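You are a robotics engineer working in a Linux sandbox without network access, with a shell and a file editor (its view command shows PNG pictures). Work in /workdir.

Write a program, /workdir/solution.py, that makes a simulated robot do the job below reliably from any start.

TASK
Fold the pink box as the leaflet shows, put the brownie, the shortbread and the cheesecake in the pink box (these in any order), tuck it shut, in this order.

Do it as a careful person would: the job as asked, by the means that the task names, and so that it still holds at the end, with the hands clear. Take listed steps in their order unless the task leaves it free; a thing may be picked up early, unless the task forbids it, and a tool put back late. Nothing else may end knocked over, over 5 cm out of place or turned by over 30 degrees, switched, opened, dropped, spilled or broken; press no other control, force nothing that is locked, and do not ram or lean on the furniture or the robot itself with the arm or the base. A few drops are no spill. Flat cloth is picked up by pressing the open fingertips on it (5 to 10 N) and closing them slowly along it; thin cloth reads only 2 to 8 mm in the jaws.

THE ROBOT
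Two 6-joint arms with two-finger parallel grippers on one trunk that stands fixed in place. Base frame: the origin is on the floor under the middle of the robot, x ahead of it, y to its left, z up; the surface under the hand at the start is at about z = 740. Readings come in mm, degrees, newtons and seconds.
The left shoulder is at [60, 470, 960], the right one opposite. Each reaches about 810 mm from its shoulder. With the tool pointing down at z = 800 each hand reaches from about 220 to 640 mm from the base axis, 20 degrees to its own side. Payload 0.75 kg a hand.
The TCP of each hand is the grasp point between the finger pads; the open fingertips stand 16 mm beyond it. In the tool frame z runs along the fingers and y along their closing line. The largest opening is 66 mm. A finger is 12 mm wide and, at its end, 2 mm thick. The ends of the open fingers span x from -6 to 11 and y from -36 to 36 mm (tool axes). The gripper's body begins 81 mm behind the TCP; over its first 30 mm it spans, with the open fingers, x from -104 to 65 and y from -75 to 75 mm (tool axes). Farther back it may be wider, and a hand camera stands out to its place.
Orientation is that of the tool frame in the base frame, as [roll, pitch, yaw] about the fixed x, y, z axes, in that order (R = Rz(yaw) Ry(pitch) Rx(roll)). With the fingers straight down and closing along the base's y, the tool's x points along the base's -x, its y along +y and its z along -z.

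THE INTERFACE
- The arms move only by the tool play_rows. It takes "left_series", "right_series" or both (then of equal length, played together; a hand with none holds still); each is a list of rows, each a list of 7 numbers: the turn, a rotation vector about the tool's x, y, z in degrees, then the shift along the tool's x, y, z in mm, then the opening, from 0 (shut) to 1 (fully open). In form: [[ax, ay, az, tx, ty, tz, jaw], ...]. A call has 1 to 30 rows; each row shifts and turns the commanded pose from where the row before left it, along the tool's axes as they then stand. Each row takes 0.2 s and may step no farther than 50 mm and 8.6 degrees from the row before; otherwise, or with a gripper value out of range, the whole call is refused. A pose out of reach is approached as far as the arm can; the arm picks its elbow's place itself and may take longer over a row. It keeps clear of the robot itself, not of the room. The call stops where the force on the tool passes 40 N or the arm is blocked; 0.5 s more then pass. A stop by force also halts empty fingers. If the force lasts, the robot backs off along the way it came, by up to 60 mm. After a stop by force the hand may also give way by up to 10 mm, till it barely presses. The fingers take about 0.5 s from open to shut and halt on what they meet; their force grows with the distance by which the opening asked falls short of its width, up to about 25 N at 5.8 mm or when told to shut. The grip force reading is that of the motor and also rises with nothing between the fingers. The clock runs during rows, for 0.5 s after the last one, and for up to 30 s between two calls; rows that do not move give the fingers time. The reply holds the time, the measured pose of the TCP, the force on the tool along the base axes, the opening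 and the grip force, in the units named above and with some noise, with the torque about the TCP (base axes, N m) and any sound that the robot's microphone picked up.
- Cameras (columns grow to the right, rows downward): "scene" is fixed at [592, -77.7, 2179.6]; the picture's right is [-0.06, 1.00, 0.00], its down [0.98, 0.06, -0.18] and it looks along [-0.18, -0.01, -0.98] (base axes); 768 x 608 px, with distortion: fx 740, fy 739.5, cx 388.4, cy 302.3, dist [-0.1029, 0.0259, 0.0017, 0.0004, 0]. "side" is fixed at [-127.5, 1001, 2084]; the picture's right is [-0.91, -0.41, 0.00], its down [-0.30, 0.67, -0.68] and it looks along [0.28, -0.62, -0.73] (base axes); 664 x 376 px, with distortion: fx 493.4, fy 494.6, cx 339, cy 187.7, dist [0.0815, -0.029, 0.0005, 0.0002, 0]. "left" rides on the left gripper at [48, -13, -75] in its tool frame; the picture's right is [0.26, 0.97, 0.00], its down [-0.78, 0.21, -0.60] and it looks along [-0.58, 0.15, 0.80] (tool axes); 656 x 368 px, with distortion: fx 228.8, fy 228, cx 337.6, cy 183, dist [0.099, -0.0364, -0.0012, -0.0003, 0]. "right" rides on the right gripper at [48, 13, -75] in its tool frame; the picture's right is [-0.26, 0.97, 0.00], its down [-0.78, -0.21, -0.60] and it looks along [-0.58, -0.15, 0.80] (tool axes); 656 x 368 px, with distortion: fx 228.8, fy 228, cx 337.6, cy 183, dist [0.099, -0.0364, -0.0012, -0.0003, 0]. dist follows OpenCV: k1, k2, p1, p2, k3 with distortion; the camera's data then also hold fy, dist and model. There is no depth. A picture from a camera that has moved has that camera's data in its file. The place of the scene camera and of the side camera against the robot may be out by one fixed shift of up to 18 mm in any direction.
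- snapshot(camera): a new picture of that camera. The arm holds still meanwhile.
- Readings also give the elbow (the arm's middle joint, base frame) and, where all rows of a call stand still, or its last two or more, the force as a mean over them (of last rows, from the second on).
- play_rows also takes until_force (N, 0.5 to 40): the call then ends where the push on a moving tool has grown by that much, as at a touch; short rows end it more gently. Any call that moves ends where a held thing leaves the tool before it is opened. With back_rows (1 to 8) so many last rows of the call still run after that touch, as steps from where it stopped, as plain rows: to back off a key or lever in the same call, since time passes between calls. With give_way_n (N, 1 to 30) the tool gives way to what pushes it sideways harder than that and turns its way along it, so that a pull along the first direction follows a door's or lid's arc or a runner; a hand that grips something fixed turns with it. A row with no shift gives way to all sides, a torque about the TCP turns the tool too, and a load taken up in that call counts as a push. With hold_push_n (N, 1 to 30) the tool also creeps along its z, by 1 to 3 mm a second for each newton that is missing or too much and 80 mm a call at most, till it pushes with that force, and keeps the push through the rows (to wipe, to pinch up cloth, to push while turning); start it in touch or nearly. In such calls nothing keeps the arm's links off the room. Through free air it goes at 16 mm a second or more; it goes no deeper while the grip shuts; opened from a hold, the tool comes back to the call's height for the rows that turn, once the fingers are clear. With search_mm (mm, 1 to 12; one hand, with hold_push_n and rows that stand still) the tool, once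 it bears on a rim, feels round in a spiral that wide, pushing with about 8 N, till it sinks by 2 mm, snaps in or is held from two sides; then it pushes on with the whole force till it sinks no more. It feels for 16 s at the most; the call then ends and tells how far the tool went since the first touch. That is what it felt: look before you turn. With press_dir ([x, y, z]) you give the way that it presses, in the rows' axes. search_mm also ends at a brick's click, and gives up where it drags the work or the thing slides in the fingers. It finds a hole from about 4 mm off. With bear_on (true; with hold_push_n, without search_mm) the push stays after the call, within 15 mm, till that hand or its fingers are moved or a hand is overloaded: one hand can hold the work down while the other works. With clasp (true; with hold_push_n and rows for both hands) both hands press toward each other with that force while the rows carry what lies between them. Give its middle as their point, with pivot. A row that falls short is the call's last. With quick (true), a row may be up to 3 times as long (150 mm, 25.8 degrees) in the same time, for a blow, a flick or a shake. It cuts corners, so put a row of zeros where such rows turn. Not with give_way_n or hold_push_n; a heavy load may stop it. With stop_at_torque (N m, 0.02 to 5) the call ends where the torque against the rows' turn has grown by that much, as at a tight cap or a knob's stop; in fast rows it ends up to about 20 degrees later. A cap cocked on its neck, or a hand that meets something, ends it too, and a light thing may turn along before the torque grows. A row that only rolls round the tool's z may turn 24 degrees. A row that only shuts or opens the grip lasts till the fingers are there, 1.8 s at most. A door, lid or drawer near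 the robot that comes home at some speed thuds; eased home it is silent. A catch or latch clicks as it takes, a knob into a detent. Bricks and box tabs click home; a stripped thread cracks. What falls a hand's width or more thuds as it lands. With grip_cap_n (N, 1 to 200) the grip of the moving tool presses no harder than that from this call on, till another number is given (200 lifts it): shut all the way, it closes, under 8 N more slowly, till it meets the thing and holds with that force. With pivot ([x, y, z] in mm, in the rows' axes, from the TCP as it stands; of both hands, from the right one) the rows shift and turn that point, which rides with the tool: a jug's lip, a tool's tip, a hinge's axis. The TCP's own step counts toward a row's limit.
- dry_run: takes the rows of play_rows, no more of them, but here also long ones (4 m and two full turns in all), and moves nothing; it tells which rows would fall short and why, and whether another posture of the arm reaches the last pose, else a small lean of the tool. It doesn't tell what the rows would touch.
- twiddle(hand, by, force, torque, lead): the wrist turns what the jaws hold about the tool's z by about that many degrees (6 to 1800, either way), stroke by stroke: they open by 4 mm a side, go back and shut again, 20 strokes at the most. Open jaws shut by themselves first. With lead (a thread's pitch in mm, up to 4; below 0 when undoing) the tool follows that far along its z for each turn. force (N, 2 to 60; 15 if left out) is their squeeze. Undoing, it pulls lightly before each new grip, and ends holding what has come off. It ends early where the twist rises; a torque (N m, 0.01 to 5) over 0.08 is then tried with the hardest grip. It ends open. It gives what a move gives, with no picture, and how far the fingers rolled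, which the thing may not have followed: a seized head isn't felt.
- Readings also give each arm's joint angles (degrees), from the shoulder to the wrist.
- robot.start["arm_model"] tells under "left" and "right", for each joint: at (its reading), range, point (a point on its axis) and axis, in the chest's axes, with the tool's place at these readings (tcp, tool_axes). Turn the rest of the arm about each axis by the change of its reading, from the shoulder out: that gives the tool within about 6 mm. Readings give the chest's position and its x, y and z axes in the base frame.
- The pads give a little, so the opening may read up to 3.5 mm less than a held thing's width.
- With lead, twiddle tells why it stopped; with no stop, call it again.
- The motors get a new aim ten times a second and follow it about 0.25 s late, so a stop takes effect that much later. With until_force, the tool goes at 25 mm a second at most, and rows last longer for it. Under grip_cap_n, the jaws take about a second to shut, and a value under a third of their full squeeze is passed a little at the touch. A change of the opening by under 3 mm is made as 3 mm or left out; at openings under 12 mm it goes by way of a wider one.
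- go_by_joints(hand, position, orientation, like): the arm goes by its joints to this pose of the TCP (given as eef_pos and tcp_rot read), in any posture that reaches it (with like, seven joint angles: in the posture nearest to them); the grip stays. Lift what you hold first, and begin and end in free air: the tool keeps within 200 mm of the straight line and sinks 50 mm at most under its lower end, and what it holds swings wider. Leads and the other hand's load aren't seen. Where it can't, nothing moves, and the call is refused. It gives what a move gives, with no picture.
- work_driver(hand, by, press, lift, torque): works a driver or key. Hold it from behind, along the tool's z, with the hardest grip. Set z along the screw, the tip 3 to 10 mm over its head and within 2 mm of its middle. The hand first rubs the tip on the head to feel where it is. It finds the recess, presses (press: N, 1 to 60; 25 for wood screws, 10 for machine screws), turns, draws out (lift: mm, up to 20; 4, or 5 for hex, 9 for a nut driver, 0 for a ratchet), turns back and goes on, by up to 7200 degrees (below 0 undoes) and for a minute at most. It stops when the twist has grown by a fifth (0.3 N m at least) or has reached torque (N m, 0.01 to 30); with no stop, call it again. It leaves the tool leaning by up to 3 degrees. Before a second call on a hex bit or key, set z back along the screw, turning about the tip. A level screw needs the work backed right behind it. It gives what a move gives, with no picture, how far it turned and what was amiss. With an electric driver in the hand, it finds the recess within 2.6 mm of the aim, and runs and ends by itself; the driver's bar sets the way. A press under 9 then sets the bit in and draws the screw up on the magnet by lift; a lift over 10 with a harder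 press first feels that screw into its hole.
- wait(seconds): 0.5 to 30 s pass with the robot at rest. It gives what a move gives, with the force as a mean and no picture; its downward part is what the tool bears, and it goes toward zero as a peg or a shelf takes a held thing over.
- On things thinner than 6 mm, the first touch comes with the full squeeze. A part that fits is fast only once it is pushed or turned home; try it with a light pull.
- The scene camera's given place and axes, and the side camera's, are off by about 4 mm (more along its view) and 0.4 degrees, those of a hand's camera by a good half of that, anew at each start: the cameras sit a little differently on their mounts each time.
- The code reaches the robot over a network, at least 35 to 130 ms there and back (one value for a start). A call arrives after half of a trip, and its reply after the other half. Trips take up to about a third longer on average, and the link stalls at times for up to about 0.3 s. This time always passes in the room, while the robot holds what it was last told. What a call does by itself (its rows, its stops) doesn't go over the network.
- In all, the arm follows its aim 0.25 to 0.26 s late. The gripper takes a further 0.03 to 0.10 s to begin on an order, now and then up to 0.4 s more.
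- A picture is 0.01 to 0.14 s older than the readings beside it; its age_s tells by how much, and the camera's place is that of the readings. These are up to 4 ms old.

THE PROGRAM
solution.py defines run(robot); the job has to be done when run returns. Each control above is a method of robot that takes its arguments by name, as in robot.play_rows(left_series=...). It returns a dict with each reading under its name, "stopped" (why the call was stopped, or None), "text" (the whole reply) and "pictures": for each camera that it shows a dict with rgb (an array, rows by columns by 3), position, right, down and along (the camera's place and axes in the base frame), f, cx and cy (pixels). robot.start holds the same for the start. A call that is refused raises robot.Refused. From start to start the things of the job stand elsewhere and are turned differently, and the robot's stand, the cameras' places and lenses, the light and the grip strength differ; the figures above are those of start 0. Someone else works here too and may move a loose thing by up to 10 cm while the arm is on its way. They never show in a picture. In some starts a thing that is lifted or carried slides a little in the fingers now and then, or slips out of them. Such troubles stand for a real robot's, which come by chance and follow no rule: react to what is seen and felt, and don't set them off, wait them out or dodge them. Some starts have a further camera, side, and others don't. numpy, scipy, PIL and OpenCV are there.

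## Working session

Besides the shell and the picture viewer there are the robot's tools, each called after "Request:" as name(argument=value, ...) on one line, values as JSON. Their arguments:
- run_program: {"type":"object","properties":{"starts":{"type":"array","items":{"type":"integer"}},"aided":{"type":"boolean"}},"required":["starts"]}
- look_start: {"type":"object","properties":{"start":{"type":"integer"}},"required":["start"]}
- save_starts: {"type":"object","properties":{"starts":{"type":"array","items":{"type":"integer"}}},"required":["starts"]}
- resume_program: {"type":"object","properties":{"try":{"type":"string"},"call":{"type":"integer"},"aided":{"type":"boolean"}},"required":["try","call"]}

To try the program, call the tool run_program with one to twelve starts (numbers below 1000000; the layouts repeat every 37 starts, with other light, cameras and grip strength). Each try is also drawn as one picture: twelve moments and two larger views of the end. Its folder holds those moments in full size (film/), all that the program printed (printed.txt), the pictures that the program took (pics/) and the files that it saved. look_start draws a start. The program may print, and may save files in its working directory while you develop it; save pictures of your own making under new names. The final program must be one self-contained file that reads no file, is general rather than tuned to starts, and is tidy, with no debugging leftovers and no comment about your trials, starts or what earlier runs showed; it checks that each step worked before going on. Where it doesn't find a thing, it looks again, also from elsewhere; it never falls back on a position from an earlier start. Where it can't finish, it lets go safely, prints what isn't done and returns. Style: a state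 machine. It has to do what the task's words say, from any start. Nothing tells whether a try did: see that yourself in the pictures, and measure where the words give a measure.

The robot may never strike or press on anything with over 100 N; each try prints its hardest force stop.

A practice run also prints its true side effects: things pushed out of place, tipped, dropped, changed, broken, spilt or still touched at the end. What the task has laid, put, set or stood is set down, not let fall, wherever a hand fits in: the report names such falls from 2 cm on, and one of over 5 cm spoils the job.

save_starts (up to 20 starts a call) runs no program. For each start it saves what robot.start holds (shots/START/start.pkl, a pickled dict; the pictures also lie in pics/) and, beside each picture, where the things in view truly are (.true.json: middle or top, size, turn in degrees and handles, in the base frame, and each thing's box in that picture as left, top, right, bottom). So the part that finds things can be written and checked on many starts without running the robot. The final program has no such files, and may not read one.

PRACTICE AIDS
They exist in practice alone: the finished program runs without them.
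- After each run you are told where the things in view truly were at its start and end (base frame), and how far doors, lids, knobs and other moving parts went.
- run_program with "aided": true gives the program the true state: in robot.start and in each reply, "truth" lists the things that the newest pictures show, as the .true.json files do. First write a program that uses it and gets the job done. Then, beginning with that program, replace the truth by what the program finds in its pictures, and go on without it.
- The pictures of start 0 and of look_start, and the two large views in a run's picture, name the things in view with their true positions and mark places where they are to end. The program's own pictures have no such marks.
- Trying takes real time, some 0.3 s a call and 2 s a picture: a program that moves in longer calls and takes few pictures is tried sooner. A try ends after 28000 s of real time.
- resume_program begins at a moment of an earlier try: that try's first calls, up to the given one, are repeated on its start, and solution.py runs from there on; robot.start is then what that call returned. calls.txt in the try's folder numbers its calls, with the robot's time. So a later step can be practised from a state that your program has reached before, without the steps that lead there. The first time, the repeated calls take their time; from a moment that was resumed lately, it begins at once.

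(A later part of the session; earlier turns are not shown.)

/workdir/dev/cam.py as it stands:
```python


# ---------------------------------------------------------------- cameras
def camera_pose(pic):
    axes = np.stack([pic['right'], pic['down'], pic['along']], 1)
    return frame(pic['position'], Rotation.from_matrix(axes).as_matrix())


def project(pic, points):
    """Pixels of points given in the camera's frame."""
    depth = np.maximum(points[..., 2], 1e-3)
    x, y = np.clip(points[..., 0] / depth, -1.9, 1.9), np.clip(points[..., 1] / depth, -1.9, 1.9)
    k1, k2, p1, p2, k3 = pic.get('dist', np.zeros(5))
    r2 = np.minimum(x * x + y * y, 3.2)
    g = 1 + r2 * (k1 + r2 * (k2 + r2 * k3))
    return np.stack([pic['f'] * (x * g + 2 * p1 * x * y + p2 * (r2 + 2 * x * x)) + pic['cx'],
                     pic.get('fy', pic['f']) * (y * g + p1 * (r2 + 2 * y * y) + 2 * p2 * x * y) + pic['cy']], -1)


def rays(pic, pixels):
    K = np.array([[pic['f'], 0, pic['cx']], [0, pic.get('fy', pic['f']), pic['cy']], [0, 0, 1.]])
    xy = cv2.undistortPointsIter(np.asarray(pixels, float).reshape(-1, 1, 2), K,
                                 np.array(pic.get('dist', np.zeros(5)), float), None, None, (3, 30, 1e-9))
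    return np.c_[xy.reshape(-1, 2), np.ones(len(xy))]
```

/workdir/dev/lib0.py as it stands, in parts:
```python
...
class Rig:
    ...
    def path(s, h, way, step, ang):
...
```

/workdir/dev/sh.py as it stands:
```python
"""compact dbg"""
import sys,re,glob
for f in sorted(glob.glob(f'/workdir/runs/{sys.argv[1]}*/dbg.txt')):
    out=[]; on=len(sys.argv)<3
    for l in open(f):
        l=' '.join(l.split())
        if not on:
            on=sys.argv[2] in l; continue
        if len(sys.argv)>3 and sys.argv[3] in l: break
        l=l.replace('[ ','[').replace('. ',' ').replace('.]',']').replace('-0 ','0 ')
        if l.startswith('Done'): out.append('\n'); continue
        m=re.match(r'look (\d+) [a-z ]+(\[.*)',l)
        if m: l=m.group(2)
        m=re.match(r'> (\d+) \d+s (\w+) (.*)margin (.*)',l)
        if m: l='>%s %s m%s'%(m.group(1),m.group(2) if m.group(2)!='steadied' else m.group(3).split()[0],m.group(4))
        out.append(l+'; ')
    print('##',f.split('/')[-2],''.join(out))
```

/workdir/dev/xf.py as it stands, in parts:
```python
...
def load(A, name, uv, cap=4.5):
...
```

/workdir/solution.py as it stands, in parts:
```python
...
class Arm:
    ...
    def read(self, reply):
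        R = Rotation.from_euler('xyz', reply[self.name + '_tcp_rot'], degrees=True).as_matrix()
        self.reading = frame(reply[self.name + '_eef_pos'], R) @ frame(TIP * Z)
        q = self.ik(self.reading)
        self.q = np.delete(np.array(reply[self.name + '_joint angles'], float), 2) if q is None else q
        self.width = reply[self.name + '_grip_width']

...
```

Request:
run_program(starts=[17,16,24,10,3,1], aided=true)

```text
start 17: the program ran to its end; ended at 914 s after 433 calls; force stops 0; side effects: none; picture: runs/082_start17/film.png
truly, at the start (base frame, mm): pink box middle [436.0, -129.0, 741.0], turned 143.0 degrees; brownie middle [329.0, 134.0, 751.0], turned -77.0 degrees; pink box inside top [435.0, -131.0, 743.0], turned 143.0 degrees; shortbread middle [440.0, 207.0, 749.0], turned -77.0 degrees; cheesecake middle [616.0, 141.0, 751.0], turned -109.0 degrees; pink box right front ear middle [416.0, 39.0, 741.0], turned to -0.0 degrees (shut 90.0, open 0.0); pink box inner wall middle [544.0, 14.0, 741.0], turned to -0.0 degrees (shut 90.0, open 0.0); pink box wall top middle [527.0, -8.0, 741.0], turned to -0.0 degrees (shut 90.0, open 0.0); pink box right side middle [342.0, -59.0, 741.0], turned to 0.0 degrees (shut 90.0, open 0.0); pink box front wall middle [509.0, -32.0, 741.0], turned to -0.0 degrees (shut 90.0, open 0.0); pink box right back ear middle [269.0, -157.0, 741.0], turned to 0.0 degrees (shut 90.0, open 0.0); pink box back wall middle [363.0, -227.0, 741.0], turned to -0.0 degrees (shut 90.0, open 0.0); pink box right lid wing middle [205.0, -260.0, 741.0], turned to 0.0 degrees (shut 90.0, open 0.0); pink box lid middle [293.0, -321.0, 741.0], turned to 0.0 degrees (shut 90.0, open 0.0);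 pink box left front ear middle [603.0, -102.0, 741.0], turned to -0.0 degrees (shut 90.0, open 0.0); pink box left side middle [530.0, -200.0, 741.0], turned to 0.0 degrees (shut 90.0, open 0.0)
truly, at the end (base frame, mm): pink box middle [381.0, -195.0, 741.0], turned 155.0 degrees; brownie middle [338.0, 210.0, 751.0], turned -70.0 degrees; pink box inside top [380.0, -197.0, 743.0], turned 155.0 degrees; shortbread middle [440.0, 207.0, 749.0], turned -77.0 degrees; cheesecake middle [537.0, 210.0, 751.0], turned -106.0 degrees; pink box lid flap middle [231.0, -513.0, 741.0], turned to 0.0 degrees (shut 90.0, open 0.0); pink box lid middle [279.0, -412.0, 742.0], turned to -0.0 degrees (shut 90.0, open 0.0); pink box left lid wing middle [374.0, -461.0, 742.0], turned to 0.1 degrees (shut 90.0, open 0.0); pink box right lid wing middle [181.0, -369.0, 742.0], turned to -0.0 degrees (shut 90.0, open 0.0); pink box back wall middle [329.0, -306.0, 742.0], turned to 0.0 degrees (shut 90.0, open 0.0); pink box left back ear middle [435.0, -355.0, 742.0], turned to 0.2 degrees (shut 90.0, open 0.0); pink box right back ear middle [223.0, -256.0, 742.0], turned to 0.3 degrees (shut 90.0, open 0.0); pink box left side middle [487.0, -245.0, 742.0], turned to 0.3 degrees (shut 90.0, open 0.0); pink box right side middle [275.0, -145.0, 742.0], turned to 0.4 degrees (shut 90.0, open 0.0)
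truly, parts that move: pink box right front ear turns from 90 (shut) to 0 (open) degrees: -0 at the start, -0 to -0 on the way, -0 at the end; pink box inner wall turns from 90 (shut) to 0 (open) degrees: -0 at the start, -0 to -0 on the way, -0 at the end; pink box wall top turns from 90 (shut) to 0 (open) degrees: -0 at the start, -0 to -0 on the way, -0 at the end; pink box right side turns from 90 (shut) to 0 (open) degrees: 0 at the start, 0 to 0.5 on the way, 0.4 at the end; pink box front wall turns from 90 (shut) to 0 (open) degrees: -0 at the start, -0 to 0.2 on the way, 0 at the end; pink box right back ear turns from 90 (shut) to 0 (open) degrees: 0 at the start, 0 to 0.3 on the way, 0.3 at the end; pink box back wall turns from 90 (shut) to 0 (open) degrees: -0 at the start, -0 to 0.1 on the way, 0 at the end; pink box right lid wing turns from 90 (shut) to 0 (open) degrees: 0 at the start, 0 to 0 on the way, -0 at the end
Not done: raise the far side, raise the near side, turn in the far back ear, turn in the near back ear, turn in the near front ear, turn in the far front ear, raise the inner wall, lock the front wall, raise the far wing, raise the flap, raise the near wing, square the near back ear, square the far back ear, raise the back wall, put in the cheesecake, put in the shortbread, put in the brownie, tuck the box shut
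END raise the far side troubles 0 visits 1 1 3 24 calls 433 sim 914 real 432 cpu 16

start 16: the program ran to its end; ended at 599 s after 295 calls; force stops 0; side effects: none; picture: runs/082_start16/film.png
truly, at the start (base frame, mm): pink box middle [363.0, -134.0, 741.0], turned 146.0 degrees; brownie middle [313.0, 125.0, 751.0], turned 6.0 degrees; pink box inside top [362.0, -135.0, 743.0], turned 146.0 degrees; shortbread middle [378.0, 209.0, 749.0], turned -156.0 degrees; cheesecake middle [615.0, 99.0, 751.0], turned 53.0 degrees; pink box right side middle [266.0, -68.0, 741.0], turned to 0.0 degrees (shut 90.0, open 0.0); pink box back wall middle [294.0, -235.0, 741.0], turned to -0.0 degrees (shut 90.0, open 0.0); pink box front wall middle [431.0, -32.0, 741.0], turned to -0.0 degrees (shut 90.0, open 0.0); pink box right back ear middle [198.0, -169.0, 741.0], turned to 0.0 degrees (shut 90.0, open 0.0); pink box right front ear middle [334.0, 33.0, 741.0], turned to -0.0 degrees (shut 90.0, open 0.0); pink box left side middle [460.0, -199.0, 741.0], turned to 0.0 degrees (shut 90.0, open 0.0); pink box wall top middle [447.0, -8.0, 741.0], turned to -0.0 degrees (shut 90.0, open 0.0); pink box inner wall middle [463.0, 15.0, 741.0], turned to -0.0 degrees (shut 90.0, open 0.0); pink box left back ear middle [392.0, -300.0, 741.0], turned to 0.0 degrees (shut 90.0, open 0.0); pink box left front ear middle [528.0, -98.0, 741.0], turned to -0.0 degrees (shut 90.0, open 0.0); pink box lid middle [229.0, -332.0, 741.0], turned to -0.0 degrees (shut 90.0, open 0.0)
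truly, at the end (base frame, mm): pink box middle [363.0, -134.0, 741.0], turned 146.0 degrees; brownie middle [313.0, 125.0, 751.0], turned 6.0 degrees; pink box inside top [362.0, -135.0, 743.0], turned 146.0 degrees; shortbread middle [378.0, 209.0, 749.0], turned -156.0 degrees; cheesecake middle [615.0, 99.0, 751.0], turned 53.0 degrees; pink box left lid wing middle [316.0, -395.0, 741.0], turned to 0.0 degrees (shut 90.0, open 0.0); pink box lid flap middle [166.0, -425.0, 741.0], turned to 0.0 degrees (shut 90.0, open 0.0); pink box lid middle [229.0, -332.0, 741.0], turned to -0.0 degrees (shut 90.0, open 0.0); pink box left back ear middle [392.0, -300.0, 741.0], turned to 0.0 degrees (shut 90.0, open 0.0); pink box back wall middle [294.0, -235.0, 741.0], turned to -0.0 degrees (shut 90.0, open 0.0); pink box right lid wing middle [138.0, -275.0, 741.0], turned to 0.0 degrees (shut 90.0, open 0.0); pink box right back ear middle [198.0, -169.0, 741.0], turned to 0.0 degrees (shut 90.0, open 0.0); pink box left side middle [460.0, -199.0, 741.0], turned to 0.0 degrees (shut 90.0, open 0.0)
truly, parts that move: pink box right side turns from 90 (shut) to 0 (open) degrees: 0 at the start, 0 to 0 on the way, 0 at the end; pink box back wall turns from 90 (shut) to 0 (open) degrees: -0 at the start, -0 to -0 on the way, -0 at the end; pink box front wall turns from 90 (shut) to 0 (open) degrees: -0 at the start, -0 to -0 on the way, -0 at the end; pink box right back ear turns from 90 (shut) to 0 (open) degrees: 0 at the start, 0 to 0 on the way, 0 at the end; pink box right front ear turns from 90 (shut) to 0 (open) degrees: -0 at the start, -0 to -0 on the way, -0 at the end; pink box left side turns from 90 (shut) to 0 (open) degrees: 0 at the start, 0 to 0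 on the way, 0 at the end; pink box wall top turns from 90 (shut) to 0 (open) degrees: -0 at the start, -0 to -0 on the way, -0 at the end; pink box inner wall turns from 90 (shut) to 0 (open) degrees: -0 at the start, -0 to -0 on the way, -0 at the end
Not done: set the cakes aside, raise the far side, raise the near side, turn in the far back ear, turn in the near back ear, turn in the near front ear, turn in the far front ear, raise the inner wall, lock the front wall, raise the far wing, raise the flap, raise the near wing, square the near back ear, square the far back ear, raise the back wall, put in the cheesecake, put in the shortbread, put in the brownie, tuck the box shut
END set the cakes aside troubles 24 visits 1 1 24 calls 295 sim 599 real 312 cpu 52

start 24: the program ran to its end; ended at 1305 s after 678 calls; force stops 0; side effects: brownie broken; picture: runs/082_start24/film.png
truly, at the start (base frame, mm): pink box middle [457.0, -237.0, 741.0], turned -144.0 degrees; brownie middle [321.0, 41.0, 751.0], turned 72.0 degrees; pink box inside top [458.0, -239.0, 743.0], turned -144.0 degrees; shortbread middle [521.0, 11.0, 749.0], turned 103.0 degrees; cheesecake middle [510.0, 158.0, 751.0], turned -140.0 degrees; pink box right side middle [362.0, -307.0, 741.0], turned to 0.0 degrees (shut 90.0, open 0.0); pink box front wall middle [384.0, -139.0, 741.0], turned to -0.0 degrees (shut 90.0, open 0.0); pink box right front ear middle [290.0, -208.0, 741.0], turned to -0.0 degrees (shut 90.0, open 0.0); pink box wall top middle [367.0, -116.0, 741.0], turned to -0.0 degrees (shut 90.0, open 0.0); pink box inner wall middle [350.0, -93.0, 741.0], turned to 0.0 degrees (shut 90.0, open 0.0); pink box back wall middle [529.0, -336.0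, 741.0], turned to -0.0 degrees (shut 90.0, open 0.0); pink box right back ear middle [435.0, -405.0, 741.0], turned to 0.0 degrees (shut 90.0, open 0.0); pink box left side middle [551.0, -168.0, 741.0], turned to 0.0 degrees (shut 90.0, open 0.0); pink box left front ear middle [478.0, -69.0, 741.0], turned to -0.0 degrees (shut 90.0, open 0.0); pink box left back ear middle [623.0, -266.0, 741.0], turned to 0.0 degrees (shut 90.0, open 0.0); pink box lid middle [599.0, -430.0, 741.0], turned to 0.0 degrees (shut 90.0, open 0.0)
truly, at the end (base frame, mm): pink box middle [356.0, -220.0, 742.0], turned -156.0 degrees; brownie middle [339.0, 245.0, 749.0], turned 96.0 degrees; pink box inside top [357.0, -221.0, 743.0], turned -156.0 degrees; shortbread middle [538.0, 266.0, 749.0], turned 126.0 degrees; cheesecake middle [439.0, 203.0, 751.0], turned -141.0 degrees; pink box right lid wing middle [358.0, -485.0, 742.0], turned to 0.2 degrees (shut 90.0, open 0.0); pink box right back ear middle [299.0, -379.0, 742.0], turned to 0.3 degrees (shut 90.0, open 0.0); pink box lid middle [454.0, -438.0, 741.0], turned to 0.0 degrees (shut 90.0, open 0.0); pink box back wall middle [406.0, -331.0, 742.0], turned to -0.0 degrees (shut 90.0, open 0.0); pink box right side middle [249.0, -268.0, 742.0], turned to 0.4 degrees (shut 90.0, open 0.0); pink box lid flap middle [501.0, -540.0, 742.0], turned to 0.0 degrees (shut 90.0, open 0.0); steel bell bracket middle [509.0, 700.0, 779.0], turned -90.0 degrees; pink box left lid wing middle [553.0, -397.0, 742.0], turned to 0.2 degrees (shut 90.0, open 0.0); brass vane wheel middle [624.0, 580.0, 805.0], turned -90.0 degrees; pink box left back ear middle [513.0, -283.0, 742.0], turned to 0.3 degrees (shut 90.0, open 0.0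); chime parts board middle [586.0, 635.0, 786.0], turned -90.0 degrees
truly, parts that move: pink box right side turns from 90 (shut) to 0 (open) degrees: 0 at the start, 0 to 0.4 on the way, 0.4 at the end; pink box front wall turns from 90 (shut) to 0 (open) degrees: -0 at the start, -0 to 0.4 on the way, 0.1 at the end; pink box right front ear turns from 90 (shut) to 0 (open) degrees: -0 at the start, -0 to 0.6 on the way, 0.3 at the end; pink box wall top turns from 90 (shut) to 0 (open) degrees: -0 at the start, -0 to -0 on the way, -0 at the end; pink box inner wall turns from 90 (shut) to 0 (open) degrees: 0 at the start, 0 to 0 on the way, -0 at the end; pink box back wall turns from 90 (shut) to 0 (open) degrees: -0 at the start, -0 to 0.1 on the way, -0 at the end; pink box right back ear turns from 90 (shut) to 0 (open) degrees: 0 at the start, 0 to 0.3 on the way, 0.3 at the end; pink box left side turns from 90 (shut) to 0 (open) degrees: 0 at the start, 0 to 0.4 on the way, 0.4 at the end
Not done: raise the far side, raise the near side, turn in the far back ear, turn in the near back ear, turn in the near front ear, turn in the far front ear, raise the inner wall, lock the front wall, raise the far wing, raise the flap, raise the near wing, square the near back ear, square the far back ear, raise the back wall, put in the cheesecake, put in the shortbread, put in the brownie, tuck the box shut
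END raise the far side troubles 16 visits 1 1 20 24 calls 678 sim 1305 real 626 cpu 28

start 10: the program ran to its end; ended at 4781 s after 1984 calls; force stops 1, the hardest at 40 N; side effects: none; picture: runs/082_start10/film.png
truly, at the start (base frame, mm): pink box middle [344.0, -248.0, 741.0], turned -160.0 degrees; brownie middle [332.0, 63.0, 751.0], turned -30.0 degrees; pink box inside top [345.0, -249.0, 743.0], turned -160.0 degrees; shortbread middle [451.0, 130.0, 749.0], turned 28.0 degrees; cheesecake middle [503.0, -15.0, 751.0], turned -1.0 degrees; pink box left side middle [455.0, -208.0, 741.0], turned to 0.0 degrees (shut 90.0, open 0.0); pink box front wall middle [303.0, -133.0, 741.0], turned to -0.0 degrees (shut 90.0, open 0.0); pink box left front ear middle [413.0, -93.0, 741.0], turned to -0.0 degrees (shut 90.0, open 0.0); pink box wall top middle [294.0, -105.0, 741.0], turned to -0.0 degrees (shut 90.0, open 0.0); pink box inner wall middle [284.0, -79.0, 741.0], turned to 0.0 degrees (shut 90.0, open 0.0); pink box right side middle [234.0, -287.0, 741.0], turned to 0.0 degrees (shut 90.0, open 0.0); pink box back wall middle [385.0, -363.0, 741.0], turned to -0.0 degrees (shut 90.0, open 0.0); pink box right front ear middle [193.0, -172.0, 741.0], turned to -0.0 degrees (shut 90.0, open 0.0); pink box left back ear middle [495.0, -323.0, 741.0], turned to 0.0 degrees (shut 90.0, open 0.0); pink box right back ear middle [275.0, -402.0, 741.0], turned to 0.0 degrees (shut 90.0, open 0.0); box leaflet middle [676.0, -323.0, 873.0], turned -93.0 degrees
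truly, at the end (base frame, mm): pink box middle [370.0, 49.0, 741.0], turned -178.0 degrees; brownie middle [363.0, 18.0, 754.0], turned 1.0 degrees; pink box inside top [370.0, 47.0, 743.0], turned -178.0 degrees; shortbread middle [330.0, 87.0, 752.0], turned -180.0 degrees; cheesecake middle [409.0, 84.0, 754.0], turned -180.0 degrees; brass vane wheel middle [574.0, 580.0, 805.0], turned -90.0 degrees; steel bell bracket middle [459.0, 700.0, 779.0], turned -90.0 degrees; chime parts board middle [536.0, 635.0, 786.0], turned -90.0 degrees; pink box wall top middle [368.0, 142.0, 793.0], turned to 77.3 degrees (shut 90.0, open 0.0); pink box right front ear middle [305.0, 141.0, 767.0], turned to 89.6 degrees (shut 90.0, open 0.0); pink box front wall middle [368.0, 146.0, 767.0], turned to 89.6 degrees (shut 90.0, open 0.0); pink box inner wall middle [368.0, 139.0, 769.0], turned to 101.7 degrees (shut 90.0, open 0.0); pink box lid flap middle [368.0, 134.0, 767.0], turned to 86.9 degrees (shut 90.0, open 0.0); pink box left front ear middle [430.0, 144.0, 767.0], turned to 89.6 degrees (shut 90.0, open 0.0)
truly, parts that move: pink box left side turns from 90 (shut) to 0 (open) degrees: 0 at the start, 0 to 137.6 on the way, 89.5 at the end; pink box front wall turns from 90 (shut) to 0 (open) degrees: -0 at the start, -0.2 to 97.5 on the way, 89.6 at the end; pink box left front ear turns from 90 (shut) to 0 (open) degrees: -0 at the start, -4.3 to 141.4 on the way, 89.6 at the end; pink box wall top turns from 90 (shut) to 0 (open) degrees: -0 at the start, -0 to 80.2 on the way, 77.3 at the end; pink box inner wall turns from 90 (shut) to 0 (open) degrees: 0 at the start, -0.1 to 128.5 on the way, 101.7 at the end; pink box right side turns from 90 (shut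) to 0 (open) degrees: 0 at the start, 0 to 136 on the way, 89.5 at the end; pink box back wall turns from 90 (shut) to 0 (open) degrees: -0 at the start, -1 to 90.4 on the way, 86.4 at the end; pink box right front ear turns from 90 (shut) to 0 (open) degrees: -0 at the start, -2.1 to 139.6 on the way, 89.6 at the end
END None troubles 10 visits 1 1 5 16 4 3 2 2 2 3 14 14 11 7 4 3 4 5 2 2 11 calls 1984 sim 4781 real 2361 cpu 65

start 3: the program ran to its end; ended at 699 s after 326 calls; force stops 0; side effects: none; picture: runs/082_start3/film.png
truly, at the start (base frame, mm): pink box middle [353.0, -283.0, 741.0], turned 177.0 degrees; brownie middle [332.0, 76.0, 751.0], turned 149.0 degrees; pink box inside top [353.0, -285.0, 743.0], turned 177.0 degrees; shortbread middle [510.0, 84.0, 749.0], turned -118.0 degrees; cheesecake middle [572.0, -79.0, 751.0], turned -32.0 degrees; pink box inner wall middle [362.0, -104.0, 741.0], turned to 0.0 degrees (shut 90.0, open 0.0); pink box wall top middle [361.0, -132.0, 741.0], turned to -0.0 degrees (shut 90.0, open 0.0); pink box back wall middle [347.0, -405.0, 741.0], turned to -0.0 degrees (shut 90.0, open 0.0); pink box right side middle [236.0, -277.0, 741.0], turned to 0.0 degrees (shut 90.0, open 0.0); pink box right back ear middle [230.0, -399.0, 741.0], turned to 0.0 degrees (shut 90.0, open 0.0); pink box front wall middle [359.0, -161.0, 741.0], turned to -0.0 degrees (shut 90.0, open 0.0); pink box left side middle [470.0, -289.0, 741.0], turned to 0.0 degrees (shut 90.0, open 0.0); pink box right front ear middle [243.0, -155.0, 741.0], turned to -0.0 degrees (shut 90.0, open 0.0); pink box left back ear middle [464.0, -411.0, 741.0], turned to 0.0 degrees (shut 90.0, open 0.0); pink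 box left front ear middle [476.0, -167.0, 741.0], turned to -0.0 degrees (shut 90.0, open 0.0); pink box lid middle [341.0, -522.0, 741.0], turned to 0.0 degrees (shut 90.0, open 0.0)
truly, at the end (base frame, mm): pink box middle [353.0, -283.0, 741.0], turned 177.0 degrees; brownie middle [332.0, 76.0, 751.0], turned 149.0 degrees; pink box inside top [353.0, -285.0, 743.0], turned 177.0 degrees; shortbread middle [499.0, 214.0, 749.0], turned -107.0 degrees; cheesecake middle [572.0, -79.0, 751.0], turned -32.0 degrees; pink box right lid wing middle [234.0, -520.0, 741.0], turned to 0.0 degrees (shut 90.0, open 0.0); pink box lid middle [341.0, -522.0, 741.0], turned to 0.0 degrees (shut 90.0, open 0.0); pink box back wall middle [347.0, -405.0, 741.0], turned to -0.0 degrees (shut 90.0, open 0.0); pink box right back ear middle [230.0, -399.0, 741.0], turned to 0.0 degrees (shut 90.0, open 0.0); pink box lid flap middle [335.0, -634.0, 741.0], turned to 0.0 degrees (shut 90.0, open 0.0); pink box left lid wing middle [448.0, -531.0, 741.0], turned to 0.0 degrees (shut 90.0, open 0.0); pink box left back ear middle [464.0, -411.0, 741.0], turned to 0.0 degrees (shut 90.0, open 0.0); pink box right side middle [236.0, -277.0, 741.0], turned to 0.0 degrees (shut 90.0, open 0.0); pink box left side middle [470.0, -289.0, 741.0], turned to 0.0 degrees (shut 90.0, open 0.0); steel bell bracket middle [509.0, 700.0, 779.0], turned -90.0 degrees; brass vane wheel middle [624.0, 580.0, 805.0], turned -90.0 degrees
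truly, parts that move: pink box inner wall turns from 90 (shut) to 0 (open) degrees: 0 at the start, 0 to 0 on the way, 0 at the end; pink box wall top turns from 90 (shut) to 0 (open) degrees: -0 at the start, -0 to -0 on the way, -0 at the end; pink box back wall turns from 90 (shut) to 0 (open) degrees: -0 at the start, -0 to -0 on the way, -0 at the end; pink box right side turns from 90 (shut) to 0 (open) degrees: 0 at the start, 0 to 0 on the way, 0 at the end; pink box right back ear turns from 90 (shut) to 0 (open) degrees: 0 at the start, 0 to 0 on the way, 0 at the end; pink box front wall turns from 90 (shut) to 0 (open) degrees: -0 at the start, -0 to -0 on the way, -0 at the end; pink box left side turns from 90 (shut) to 0 (open) degrees: 0 at the start, 0 to 0 on the way, 0 at the end; pink box right front ear turns from 90 (shut) to 0 (open) degrees: -0 at the start, -0 to -0 on the way, -0 at the end
Not done: set the cakes aside, raise the far side, raise the near side, turn in the far back ear, turn in the near back ear, turn in the near front ear, turn in the far front ear, raise the inner wall, lock the front wall, raise the far wing, raise the flap, raise the near wing, square the near back ear, square the far back ear, raise the back wall, put in the cheesecake, put in the shortbread, put in the brownie, tuck the box shut
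END set the cakes aside troubles 23 visits 1 1 24 calls 326 sim 699 real 371 cpu 72

start 1: the program ran to its end; ended at 2687 s after 1132 calls; force stops 0; side effects: none; picture: runs/082_start1/film.png
truly, at the start (base frame, mm): pink box middle [332.0, -191.0, 741.0], turned -174.0 degrees; brownie middle [360.0, 90.0, 751.0], turned 157.0 degrees; pink box inside top [332.0, -193.0, 743.0], turned -174.0 degrees; shortbread middle [550.0, 43.0, 749.0], turned -67.0 degrees; cheesecake middle [395.0, 234.0, 751.0], turned 133.0 degrees; pink box left side middle [448.0, -179.0, 741.0], turned to 0.0 degrees (shut 90.0, open 0.0); pink box left back ear middle [460.0, -300.0, 741.0], turned to 0.0 degrees (shut 90.0, open 0.0); pink box back wall middle [344.0, -313.0, 741.0], turned to -0.0 degrees (shut 90.0, open 0.0); pink box left front ear middle [436.0, -57.0, 741.0], turned to -0.0 degrees (shut 90.0, open 0.0); pink box front wall middle [319.0, -69.0, 741.0], turned to -0.0 degrees (shut 90.0, open 0.0); pink box inner wall middle [313.0, -12.0, 741.0], turned to 0.0 degrees (shut 90.0, open 0.0); pink box wall top middle [316.0, -41.0, 741.0], turned to -0.0 degrees (shut 90.0, open 0.0); pink box right side middle [215.0, -203.0, 741.0], turned to 0.0 degrees (shut 90.0, open 0.0); pink box right back ear middle [228.0, -324.0, 741.0], turned to 0.0 degrees (shut 90.0, open 0.0); pink box right front ear middle [203.0, -81.0, 741.0], turned to -0.0 degrees (shut 90.0, open 0.0); pink box left lid wing middle [463.0, -422.0, 741.0], turned to 0.0 degrees (shut 90.0, open 0.0)
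truly, at the end (base frame, mm): pink box middle [441.0, -8.0, 741.0], turned -177.0 degrees; brownie middle [519.0, 207.0, 751.0], turned 179.0 degrees; pink box inside top [441.0, -9.0, 743.0], turned -177.0 degrees; shortbread middle [535.0, 308.0, 749.0], turned -45.0 degrees; cheesecake middle [395.0, 234.0, 751.0], turned 133.0 degrees; pink box lid flap middle [458.0, -351.0, 758.0], turned to 52.4 degrees (shut 90.0, open 0.0); pink box right lid wing middle [346.0, -255.0, 745.0], turned to 11.3 degrees (shut 90.0, open 0.0); pink box lid middle [452.0, -247.0, 741.0], turned to -0.0 degrees (shut 90.0, open 0.0); pink box left lid wing middle [540.0, -246.0, 762.0], turned to 88.4 degrees (shut 90.0, open 0.0)
truly, parts that move: pink box left side turns from 90 (shut) to 0 (open) degrees: 0 at the start, 0 to 136.9 on the way, 88.8 at the end; pink box left back ear turns from 90 (shut) to 0 (open) degrees: 0 at the start, -3.5 to 139.2 on the way, 80.4 at the end; pink box back wall turns from 90 (shut) to 0 (open) degrees: -0 at the start, -1.2 to 0.6 on the way, 0 at the end; pink box left front ear turns from 90 (shut) to 0 (open) degrees: -0 at the start, -3.3 to 141.7 on the way, 89.6 at the end; pink box front wall turns from 90 (shut) to 0 (open) degrees: -0 at the start, -0.2 to 90.6 on the way, 89.5 at the end; pink box inner wall turns from 90 (shut) to 0 (open) degrees: 0 at the start, -0.1 to 124.6 on the way, 97.7 at the end; pink box wall top turns from 90 (shut) to 0 (open) degrees: -0 at the start, -0 to 82.1 on the way, 81.4 at the end; pink box right side turns from 90 (shut) to 0 (open) degrees: 0 at the start, 0 to 138.1 on the way, 91.3 at the end
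Not done: raise the near wing, square the near back ear, square the far back ear, raise the back wall, put in the cheesecake, put in the shortbread, put in the brownie, tuck the box shut
END raise the near wing troubles 26 visits 1 1 3 5 5 3 2 2 2 3 3 6 15 24 calls 1132 sim 2687 real 1229 cpu 37
```

```bash
cd /workdir; for s in 17 16 24 3; do python3 dev/sh.py 082_start$s | cut -c1-1500 | head -6; done
```

```text
## 082_start17 
cal [7, 8] [1.4 0.6 -0.3 -3.9 -1 -0.7] [1.1 0.5 -0.3 -3.4 -0.7 3 ]; delta [1.7 0.7 0 ]; 
cake brownie [329.0, 134.0, 751.0] 0 err [1.3 -0.7 -1 ]; >46 move_cake m67; sees 51 brownie True 0.83 [-1 1] true [-1.3 0.7 0 ] w 65.9; sees 55 brownie True 0.61 [-1 -1] true [-1.3 0.7 2 ] w 44.1; cake brownie [338.0, 210.0, 751.0] 0 err [1.3 2.3 2 ]; cake cheesecake [616.0, 141.0, 751.0] 0 err [-0.7 0.3 1 ]; >64 move_cake m12; sees 69 cheesecake True 0.79 [0 -1] true [0.7 -0.3 -0.5] w 65.9; sees 73 cheesecake True 0.34 [-1 0] true [-3.3 0.7 0.5] w 39.0; cake cheesecake [537.0, 210.0, 751.0] 0 err [1.3 0.3 0 ]; 
[438 -129 53] FS=0; >85 drag m93; [393 -189 59] FS=0; >101 drag m98; [394 -195 60] FS=0; >117 drag m97; [387 -196 61] FS=0; >135 drag m95; [385 -194 61] FS=0; >153 drag m95; [386 -196 61] FS=0; >170 drag m95; [383 -194 62] FS=0; >186 drag m94; [383 -194 62] FS=0; >202 drag m94; [383 -195 62] FS=0; >218 drag m94; [384 -195 62] FS=0; >234 drag m95; [382 -194 62] FS=0; >249 drag m94; [383 -195 62] FS=0; >261 drag m94; [383 -196 62] FS=0; >273 drag m94; [387 -196 63] FS=0; >286 drag m96; [389 -197 64] FS=0; >302 drag m96; [385 -194 64] FS=0; >320 drag m96; [373 -195 65] FS=0; >334 drag m92; [380 -194 64] FS=0; >346 drag m94; [383 -194 65] FS=0; >359 drag m95; [383 -194 65] FS=0; >371 drag m95; [383 -192 65] FS=0; >386 drag m96; [382 -193 64] FS=0; >400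 drag m95; [382 -193 64] FS=0; >412 drag m95; [382 -194 65] FS=0; >424 drag m95; 
## 082_start16 
cal [8, 8] [-0.6 -0.2 0 1.9 0.1 -1.2] [-1 -0.8 1 2.2 -0.9 -2.7]; delta [0.9 -1.1 0 ]; 
cake brownie [313.0, 125.0, 751.0] 0 err [19.1 0.1 -18 ]; >48 move_cake m57; sees 54 brownie False 0.37 [-16 6] true [-19.1 -0.1 0 ] w 66.1; Trouble (set the cakes aside): the brownie is no longer there; cake brownie [313.0, 125.0, 751.0] 0 err [18.1 0.1 -12 ]; >60 move_cake m54; sees 65 brownie False 0.42 [-16 6] true [-18.1 -0.1 0 ] w 66.1; Trouble (set the cakes aside): the brownie is no longer there; cake brownie [313.0, 125.0, 751.0] 0 err [19.1 1.1 -14 ]; >71 move_cake m54; sees 76 brownie False 0.39 [-16 5] true [-19.1 -1.1 0 ] w 66.1; Trouble (set the cakes aside): the brownie is no longer there; cake brownie [313.0, 125.0, 751.0] 0 err [17.1 2.1 -4 ]; >82 move_cake m23; sees 85 brownie False 0.72 [-16 -2] true [-17.1 -2.1 0 ] w 66.1; Trouble (set the cakes aside): the brownie is no longer there; cake brownie [313.0, 125.0, 751.0] 0 err [19.1 0.1 -18 ]; >91 move_cake m57; sees 93 brownie False 0.37 [-16 5] true [-19.1 -0.1 0 ] w 66.1; Trouble (set the cakes aside): the brownie is no longer there; cake brownie [313.0, 125.0, 751.0] 0 err [18.1 0.1 -18 ]; >99 move_cake m57; sees 103 brownie False 0.40 [-16 6] true [-18.1 -0.1 0 ] w 66.1; Trouble (set the cakes aside): the brownie is no longer there; cake brownie [313.0, 125.0, 751.0] 0 err [19.1 0.1 -18 ]; >109 move_cake m57; sees 114 brownie False 0.37 [-16 6] true [-19.1 -0.1 0 ] w 66.1; Trouble (set the cakes aside): the brownie is no longer there; cake brownie [313.0, 125.0, 751.0] 0 err [19.1 0.1 -18 ]; >120 move_c
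## 082_start24 
cal [6, 8] [1.5 1.1 -1.1 -6.9 1.7 0.8] [-0.3 0.4 -0.5 2.1 -0.8 0.3]; delta [2.7 5.6 0 ]; 
cake cheesecake [510.0, 158.0, 751.0] 0 err [-3.7 3.4 0 ]; >46 move_cake m55; sees 52 cheesecake True 0.81 [1 -1] true [3.7 -3.4 -0.5] w 58.1; sees 57 cheesecake True 0.43 [0 -1] true [1.7 -1.4 -2.5] w 36.5; cake cheesecake [439.0, 203.0, 751.0] 0 err [-2.7 3.4 1 ]; cake brownie [321.0, 41.0, 751.0] 0 err [14.3 -4.6 -40 ]; >66 move_cake m40; sees 72 brownie False 0.61 [-16 3] true [-14.3 4.6 0 ] w 66.1; Trouble (set the cakes aside): the brownie is no longer there; cake brownie [321.0, 41.0, 751.0] 0 err [13.3 -5.6 44 ]; >78 move_cake m39; sees 80 brownie False 0.64 [-15 4] true [-13.3 5.6 0 ] w 66.1; Trouble (set the cakes aside): the brownie is no longer there; cake brownie [321.0, 41.0, 751.0] 0 err [14.3 -6.6 -40 ]; >86 move_cake m40; sees 88 brownie False 0.61 [-16 5] true [-14.3 6.6 0 ] w 66.1; Trouble (set the cakes aside): the brownie is no longer there; cake brownie [321.0, 41.0, 751.0] 0 err [16.3 -6.6 -40 ]; >94 move_cake m40; sees 99 brownie False 0.58 [-16 6] true [-16.3 6.6 0 ] w 66.1; Trouble (set the cakes aside): the brownie is no longer there; cake brownie [321.0, 41.0, 751.0] 0 err [17.3 -5.6 -2 ]; >105 move_cake m43; sees 111 brownie False 0.51 [-16 9] true [-17.3 5.6 0 ] w 66.1; Trouble (set the cakes aside): the brownie is no longer there; cake brownie [321.0, 41.0, 751.0] 0 err [19.3 -4.6 4 ]; >117 move_cake m46; sees 123 brownie False 0.45 [-16 8] true [-19.3 4.6 0 ] w 66.1; Trouble (set the cakes aside): the brownie is no longer there; cake brownie [3
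[459 -231 126] FS=0; >322 drag m81; [368 -230 127] FS=0; >340 drag m98; [364 -219 127] FS=0; >357 drag m98; [360 -220 126] FS=0; >372 drag m98; [351 -221 123] FS=0; >387 drag m98; [364 -216 123] FS=0; >404 drag m98; [362 -216 122] FS=0; >419 drag m98; [362 -216 122] FS=0; >430 drag m98; [362 -216 122] FS=0; >441 drag m98; [361 -217 122] FS=0; >456 drag m98; [359 -216 120] FS=0; >472 drag m98; [356 -217 120] FS=0; >489 drag m98; [357 -218 119] FS=0; >504 drag m98; [350 -222 119] FS=0; >517 drag m97; [363 -214 118] FS=0; >532 drag m98; [361 -214 117] FS=0; >546 drag m98; [361 -214 117] FS=0; >559 drag m98; [356 -216 117] FS=0; >574 drag m98; [357 -216 117] FS=0; >588 drag m98; [358 -216 116] FS=0; >603 drag m98; [359 -215 116] FS=0; >618 drag m98; [361 -214 115] FS=0; >632 drag m98; [361 -214 115] FS=0; >647 drag m98; [357 -217 115] FS=0; >664 drag m98; 
## 082_start3 
cal [8, 8] [-1.6 0 0.1 4.8 -0.2 -0.3] [0.5 0.3 0 -3.2 0.5 -1 ]; delta [-1.2 -4.1 0 ]; 
cake shortbread [510.0, 84.0, 749.0] 0 err [0.2 1.1 0 ]; >47 move_cake m9; sees 53 shortbread True 0.72 [0 0] true [-0.2 -1.1 -0.5] w 56.0; sees 60 shortbread True 0.34 [0 0] true [-0.2 -1.1 -1.5] w 35.1; cake shortbread [499.0, 214.0, 749.0] 0 err [0.2 1.1 -1 ]; cake brownie [332.0, 76.0, 751.0] 0 err [19.2 -5.9 -31 ]; >71 move_cake m77; sees 74 brownie False 0.54 [-16 7] true [-19.2 5.9 0 ] w 66.1; Trouble (set the cakes aside): the brownie is no longer there; cake brownie [332.0, 76.0, 751.0] 0 err [16.2 0.1 25 ]; >80 move_cake m77; sees 86 brownie False 0.38 [-16 3] true [-16.2 -0.1 0 ] w 66.1; Trouble (set the cakes aside): the brownie is no longer there; cake brownie [332.0, 76.0, 751.0] 0 err [18.2 0.1 27 ]; >92 move_cake m76; sees 94 brownie False 0.35 [-14 4] true [-18.2 -0.1 0 ] w 66.1; Trouble (set the cakes aside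): the brownie is no longer there; cake brownie [332.0, 76.0, 751.0] 0 err [16.2 2.1 27 ]; >100 move_cake m76; sees 105 brownie False 0.34 [-16 0] true [-16.2 -2.1 0 ] w 66.1; Trouble (set the cakes aside): the brownie is no longer there; cake brownie [332.0, 76.0, 751.0] 0 err [19.2 -5.9 -31 ]; >111 move_cake m77; sees 117 brownie False 0.54 [-16 8] true [-19.2 5.9 0 ] w 66.1; Trouble (set the cakes aside): the brownie is no longer there; cake brownie [332.0, 76.0, 751.0] 0 err [17.2 1.1 27 ]; >123 move_cake m76; sees 126 brownie False 0.34 [-16 3] true [-17.2 -1.1 0 ] w 66.1; Trouble (set the cakes aside): the brownie is no longer there; cake brownie [33
```

```bash
cd /workdir; python3 dev/sh.py 082_start10 | sed 's/Trouble ([a-z ]*)/T/g' | cut -c1-1300; python3 dev/sh.py 082_start1/ | sed 's/Trouble ([a-z ]*)/T/g' | cut -c1-1100
```

```text
## 082_start10 
cal [8, 8] [0.4 0.4 -0.4 -2.1 1.6 -1.7] [1 0.2 -0.3 -1.2 -0.2 1.6]; delta [0 2 0]; 
cake shortbread [451.0, 130.0, 749.0] 0 err [-3 1 0]; >47 move_cake m69; sees 53 shortbread True 0.73 [0 -1] true [3 -1 -0.5] w 56.1; sees 59 shortbread True 0.33 [2 0] true [5 0 1.5] w 34.5; cake shortbread [444.0, 209.0, 749.0] 0 err [-3 2 0]; cake brownie [332.0, 63.0, 751.0] 0 err [15 -10 -14]; >68 move_cake m41; sees 74 brownie False 0.56 [-16 9] true [-15 10 0] w 66.0; T: the brownie is no longer there; cake brownie [332.0, 63.0, 751.0] 0 err [3 0 8]; >80 move_cake m43; sees 83 brownie True 0.48 [-5 0] true [-3 0 0] w 66.0; sees 90 brownie False 0.33 [-4 -16] true [2 -5 1] w 43.8; cake brownie [341.0, 246.0, 751.0] 0 err [12 -2 -24]; cake cheesecake [503.0, -15.0, 751.0] 0 err [-2 1 1]; >99 move_cake m5; sees 105 cheesecake True 0.85 [0 0] true [2 -1 -0.5] w 59.1; sees 113 cheesecake False 0.26 False true [-1 -3 -8.5] w 36.6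; cake cheesecake [541.0, 265.0, 751.0] 0 err [-3 1 -1]; 
[344 -246 110] FS=0; >125 drag m86; [361 -206 106] FS=0; >138 drag m96; [357 -207 105] FS=0; >154 drag m96; [355 -206 105] FS=0; >168 drag m96; [369 -205 104] FS=0; >184 drag m96; [358 -209 102] FS=0; >199 drag m95; [362 -202 101] FS=0; >214 drag m96; [360 -204 100] FS=0; >227 drag m96; [360 -204 100] FS=0; >240 drag m96; [363 -204 100] FS=0; >255 drag m96; [357 -205 99] FS=0; >270 drag m95; [366 -199 98] FS=0; >288 prise m25; [355 -200 97] FS=18; >305 scoop m10; [347 -208 98] FS=54; >320 drag m90; [368 -200 96] FS=53; >335 scoop m6; [368 -208 98] FS=82; 
[368 -208 98] NS=1; >358 carry m29; [432 -151 90] NS=1; >373 prise m42; [448 -152 90] NS=19; >391 scoop m28; [440 -148 90] NS=81 nfe=-1; 
[440 -148 90] fbe=-1; >415 carry m20; [381 -224 90] fbe=-1; >429 turn_ear m63; [385 -218 87] fbe=82; 
[385 -218 87] nbe=-1; >449 turn_ear m16; [379 -208 92] nbe=79; 
[379 -208 92] nfe=-1; >468 turn_ear m14; [374 -212 89] nfe=82; 
[374 -212 89] ffe=-1; >489 turn_ear m36; [380 -212 90] ffe=83; 
[380 -212 90] IW=-0; >511 prise m37; [380 -223 92] IW=17; >530 scoop m28; [375 -222 91] RIM=3 IW=61; 
[375 -222 91] FW=1; >554 carry m24; [406 -80 90] FW=1; >570 lock_front m14; T: the inner wall did not roll over; [399 -83 92] FW=50 RIM=17 IW=76; >607 lock_front m6; [407 -100 93] FW=53; >671 lock_front m6; T: the inner wall did not roll over; [410 -97 92] FW=52; >701 lock_front m10; T: the inner wall did not roll over; [405 -101 94] FW=55 FS=77 NS=77; >732 carry m30; [412 -93 90] FW=55; >749 lock_front m17; [414 -109 91] FW=56 FS=82 NS=81; >814 lock_front m14; T: the inner wall did not roll over; [424 -112 92] FW=55; >850 carry m39; [413 -93 90] FW=55; >867 lock_front m18; !! 923 ['heard: click, click']; [400 -92 88] FW=90 RIM=80 IW=99 FS=89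 ffe=90 NS=89 nfe=90; 
[400 -92 88] fw=0; >938 carry m40; [390 -42 90] fw=0; >953 prise m29; [385 -41 89] fw=15; >972 scoop m28; [362 -38 87] fw=16; >989 scoop m36; T: the far wing slipped out of the pinch; [357 -36 85] fw=16; >1005 scoop m41; [332 -32 83] fw=17; >1022 carry m33; [388 -36 90] fw=17; >1037 scoop m22; [361 -33 87] fw=18; >1054 scoop m37; [337 -31 86] fw=18; >1072 carry m17; [388 -39 89] fw=18; >1087 scoop m23; [358 -36 87] fw=19; >1105 scoop m36; [361 -41 88] fw=70; >1121 flatten m30; [355 -41 87] fw=90; 
[355 -41 87] FL=0; >1137 prise m54; [357 -28 87] FL=3; >1154 prise m55; [356 -9 88] FL=12; >1169 scoop m58; [364 18 88] FL=14; >1183 carry m26; [389 -39 90] FL=14; >1197 scoop m79; T: the flap slipped out of the pinch; [390 -21 90] FL=15; >1212 scoop m78; [396 8 90] FL=14; >1228 carry m40; [387 -36 91] FL=14; >1242 scoop m79; [382 -36 91] FL=42; >1257 scoop m79; [377 -38 92] FL=63; 
[377 -38 92] nw=1; >1277 carry m34; [435 -5 90] nw=1; >1293 prise m52; [448 -6 91] nw=24; >1310 scoop m38; [449 -9 90] nw=69; >1325 flatten m66; [454 -6 91] nw=86; >1341 flatten m60; [456 -5 91] nw=95; 
[456 -5 91] nbe=78; >1361 carry m52; [405 -17 90] nbe=78; >1377 turn_ear m66; [406 -19 90] RIM=77 IW=102 nbe=92; 
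[406 -19 90] fbe=81; >1406 turn_ear m32; [406 -17 90] RIM=75 IW=104 fbe=91; 
[406 -17 90] LID=-0; >1434 lift_lid m67; [406 -15 90] RIM=73 IW=106 BW=10 LID=-1; >1458 raise_back m82; [407 -2 90] FW=83 RIM=47 IW=71 BW=31 LID=-2 FL=61 FS=85 NS=85; 
[407 -2 90] FW=58 RIM=43 ffe=85 nfe=85; T: the front wall has come open; [407 -2 90] FW=58; >1494 carry m50; [412 -89 91] FW=56; >1511 lock_front m15; !! 1551 ['heard: click, click']; [404 -104 89] FW=90 RIM=80 IW=99 FS=89 ffe=90 NS=89 nfe=90; 
[404 -104 89] fw=89; 
[404 -104 89] FL=61; 
[404 -104 89] nw=95; 
[404 -104 89] nbe=91; 
[404 -104 89] fbe=91; 
[404 -104 89] LID=-2; 
[404 -104 89]; >1603 carry m36; T: the left hand missed the card; [410 -81 85]; >1616 carry m47; [369 19 89] RIM=78 IW=101; cake cheesecake [541.0, 265.0, 751.0] 0 err [-3 2 -1]; >1632 move_cake m14; sees 1636 cheesecake True 0.82 [0 -1] true [3 -2 -0.5] w 57.6; sees 1644 cheesecake False 0.25 False true [0.7 0.5 -1.5] w 36.3; [369 19 89]; cake cheesecake [407.0, 50.0, 754.0] 0 err [-1.7 0.5 1 ]; 
[369 19 89]; cake shortbread [444.0, 209.0, 749.0] 0 err [-3 1 0]; >1665 move_cake m15; sees 1667 shortbread True 0.82 [-1 -1] true [3 -1 -0.5] w 57.0; sees 1675 shortbread False 0.18 False true [0.7 0.7 0.5] w 36.0; [369 19 89]; cake shortbread [329.0, 53.0, 752.0] 0 err [-1.7 1.3 1 ]; 
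[369 19 89]; cake brownie [341.0, 246.0, 751.0] 0 err [-4 0 0]; >1696 move_cake m35; sees 1702 brownie True 0.54 [0 -1] true [4 0 0] w 66.0; sees 1710 brownie True 0.38 [-3 -2] true [0.4 -2 0 ] w 44.4; [369 19 89]; cake brownie [361.0, -12.0, 754.0] 0 err [-1.4 0 1 ]; 
[369 19 90] FL=61; >1726 bend_lid m48; [370 17 90] BW=52 LID=49 FL=61 fbe=89 nbe=88; >1754 tuck m43; !! 1772 ['stopped in row 5 (left hand): the force on the tool passed its limit at 40 N (the readings are from after the stop); the commanded pose is n']; T: stopped in row 5 (left hand): the force on the tool passed its limit at 40 N (the readings are from after the stop); [376 10 88] BW=48 LID=47 FL=64; >1781 tuck m38; [376 16 88] BW=51 LID=49 FL=63; >1811 tuck m42; [375 24 90] FL=63; >1836 tuck m44; [374 29 90] FL=63; >1865 tuck m44; [373 33 91] FL=58; >1890 tuck m41; [373 41 91] FL=65; >1919 tuck m34; [372 46 91] FL=65; >1946 tuck m31; [370 50 92] BW=86 LID=81 FL=91; >1971 press_lid m43; [370 51 91] BW=88 LID=93 FL=87; 
```

```bash
cd /workdir; sed -i 's#{sys.argv\[1\]}\*/dbg.txt#{sys.argv[1]}{"" if "start" in sys.argv[1] else "*"}/dbg.txt#' dev/sh.py; sed -i "s#l=l.replace('\[ ','\[')#l=re.sub(r'Trouble \\\\([a-z ]*\\\\)','T',l).replace('[ ','[')#" dev/sh.py; python3 dev/sh.py 082_start1 | cut -c1-1000; cat > dev/lg.py <<'EOF'
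import sys,pickle,numpy as np,glob
G={'__name__':'sol'}; exec(open('/workdir/solution.py').read(),G); globals().update({k:v for k,v in G.items() if k not in('print','__name__')})
def logs(pat,kind):
    for f in sorted(glob.glob(f'/workdir/runs/{pat}/log.pkl')):
        for r in pickle.load(open(f,'rb')):
            if r['kind']==kind: r['run']=f.split('/')[-2]; yield r
def img(rec): return cv2.imdecode(rec['pic']['rgb'],1)[...,::-1].copy()
def sheet(ims,cols,out,scale=1):
    ims=[cv2.resize(i,None,fx=scale,fy=scale,interpolation=cv2.INTER_AREA if scale<1 else cv2.INTER_LINEAR) for i in ims]; h,w=max(i.shape[0] for i in ims),max(i.shape[1] for i in ims)
    S=np.zeros((h*-(-len(ims)//cols),w*cols,3),np.uint8)
    for k,i in enumerate(ims): S[k//cols*h:k//cols*h+i.shape[0],k%cols*w:k%cols*w+i.shape[1]]=i
    cv2.imwrite(out,S)
EOF
python3 - <<'EOF'
import sys; sys.path.insert(0,'dev'); from lg import *
ims=[]
for run in ('082_start16','082_start24','082_start3'):
    c=[r for r in logs(run,'cake') if r['name']=='brownie' and r['views'][0]['arm']]
    s=[r for r in logs(run,'sees') if r['name']=='brownie']
    ims+=[img(c[0]['views'][0]),img(c[1]['views'][0]),img(s[0]['views'][0])]
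sheet(ims,3,'/tmp/a.png',.8)
EOF
```

```text
## 082_start1 
cal [8, 8] [0.5 0.1 -0.7 -2.4 0.9 1.4] [0.9 0.2 -0.1 -0.8 -2 -1.2]; delta [3.2 3.3 0 ]; 
cake brownie [360.0, 90.0, 751.0] 0 err [-3.2 -1.3 1 ]; >53 move_cake m51; sees 59 brownie True 0.65 [2 2] true [3.2 1.3 0 ] w 65.9; sees 66 brownie False 0.26 False true [0.2 0.3 -3 ] w 44.8; cake brownie [519.0, 207.0, 751.0] 0 err [-2.2 -2.3 1 ]; cake shortbread [550.0, 43.0, 749.0] 0 err [-0.2 -0.3 1 ]; >75 move_cake m28; sees 81 shortbread True 0.93 [1 -2] true [0.2 0.3 -0.5] w 55.9; sees 87 shortbread False 0.53 [-11 8] true [-2.8 1.3 -7.5] w 34.3; cake shortbread [535.0, 308.0, 749.0] 0 err [-2.2 -2.3 1 ]; 
[335 -188 96] FS=0; >99 prise m37; [326 -188 95] FS=7; >118 drag m93; [371 -198 92] FS=7; >133 prise m41; [357 -199 91] FS=18; >152 scoop m39; [364 -204 92] FS=81; 
[364 -204 92] NS=1; >174 carry m16; [445 -152 90] NS=1; >188 prise m55; [461 -151 89] NS=7; >208 prise m50; [477 -152 89] NS=27; >225 scoop m15; [478 -152 88] NS=82; 
[478 -152 88] fbe=-1; >247 carry m19; [382 -226 90] fbe=-1; >259 turn_ear m100; [390 -221 85] fbe=81; 
[390 -221 85] nbe=-1; >279 turn_ear m18; [379 -206 91] nbe=78; 
[379 -206 91] nfe=-1; >300 turn_ear m18; [376 -210 88] nfe=83; 
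[376 -210 88] ffe=-1; >323 turn_ear m33; [381 -210 89] ffe=83; 
[381 -210 89] IW=0; >345 prise m33; [381 -224 90] IW=18; >364 scoop m25; [375 -222 89] RIM=3 IW=69; 
[375 -222 89] FW=1; >388 carry m18; [400 -77 90] FW=1; >404 lock_front m17; !! 448 ['heard: click, click']; [398 -77 88] FW=90 RIM=82 IW=97 FS=89 ffe=90 NS=89 nfe=90; 
[398 -76 88] fw=1; >465 carry m40; [386 -41 90] fw=0; >476 prise m34; [381 -40 88] fw=4; >495 prise m35; [373 -38 86] fw=21; >513 scoop m42; [375 -44 87] fw=80; >529 flatten m36; [366 -44 86] fw=89; 
[366 -44 86] FL=0; >548 prise m60; [369 -33 86] FL=0; >564 prise m60; [354 -15 89] FL=8; >578 prise m63; [354 2 89] FL=14; >594 carry m25; [389 -38 89] FL=14; >607 scoop m81; T: the flap slipped out of the pinch; [389 -27 90] FL=13; >622 scoop m81; T: the flap slipped out of the pinch; [390 -14 90] FL=14; >635 scoop m80; T: the flap slipped out of the pinch; [390 -2 90] FL=13; >647 scoop m80; T: the flap slipped out of the pinch; [390 8 90] FL=12; >661 carry m40; [384 -41 90] FL=12; >675 scoop m82; T: the flap slipped out of the pinch; [385 -31 90] FL=13; >690 scoop m82; T: the flap slipped out of the pinch; [385 -19 90] FL=13; >704 scoop m80; T: the flap slipped out of the pinch; [385 -8 90] FL=13; >717 scoop m79; T: the flap slipped out of the pinch; [386 4 90] FL=14; >729 scoop m78; [385 -4 91] FL=53; 
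[385 -4 91] nw=1; >748 carry m40; [434 -4 90] nw=1; >764 prise m51; [447 -1 90] nw=13; >783 scoop m40; T: the near wing slipped out of the pinch; [451 0 91] nw=12; >797 scoop m40; [478 0 94] nw=13; >816 scoop m22; T: the near wing slipped out of the pinch; [482 0 95] nw=12; >833 carry m63; [438 -5 90] nw=12; >850 scoop m31; T: the near wing slipped out of the pinch; [442 -4 92] nw=12; >865 scoop m40; T: the near wing slipped out of the pinch; [446 -3 93] nw=12; >879 scoop m39; T: the near wing slipped out of the pinch; [449 -1 95] nw=12; >893 scoop m32; T: the near wing slipped out of the pinch; [452 0 96] nw=12; >909 scoop m26; T: the near wing slipped out of the pinch; [455 1 97] nw=12; >923 scoop m18; T: the near wing slipped out of the pinch; [458 3 99] nw=11; >938 scoop m21; T: the near wing slipped out of the pinch; [462 4 100] nw=11; >954 carry m71; [436 -6 90] nw=11; >971 scoop m27; T: the near wing slipped out of the pinch; [440 -4 91] nw=11; >988 scoop m37; T: the near wing s
```

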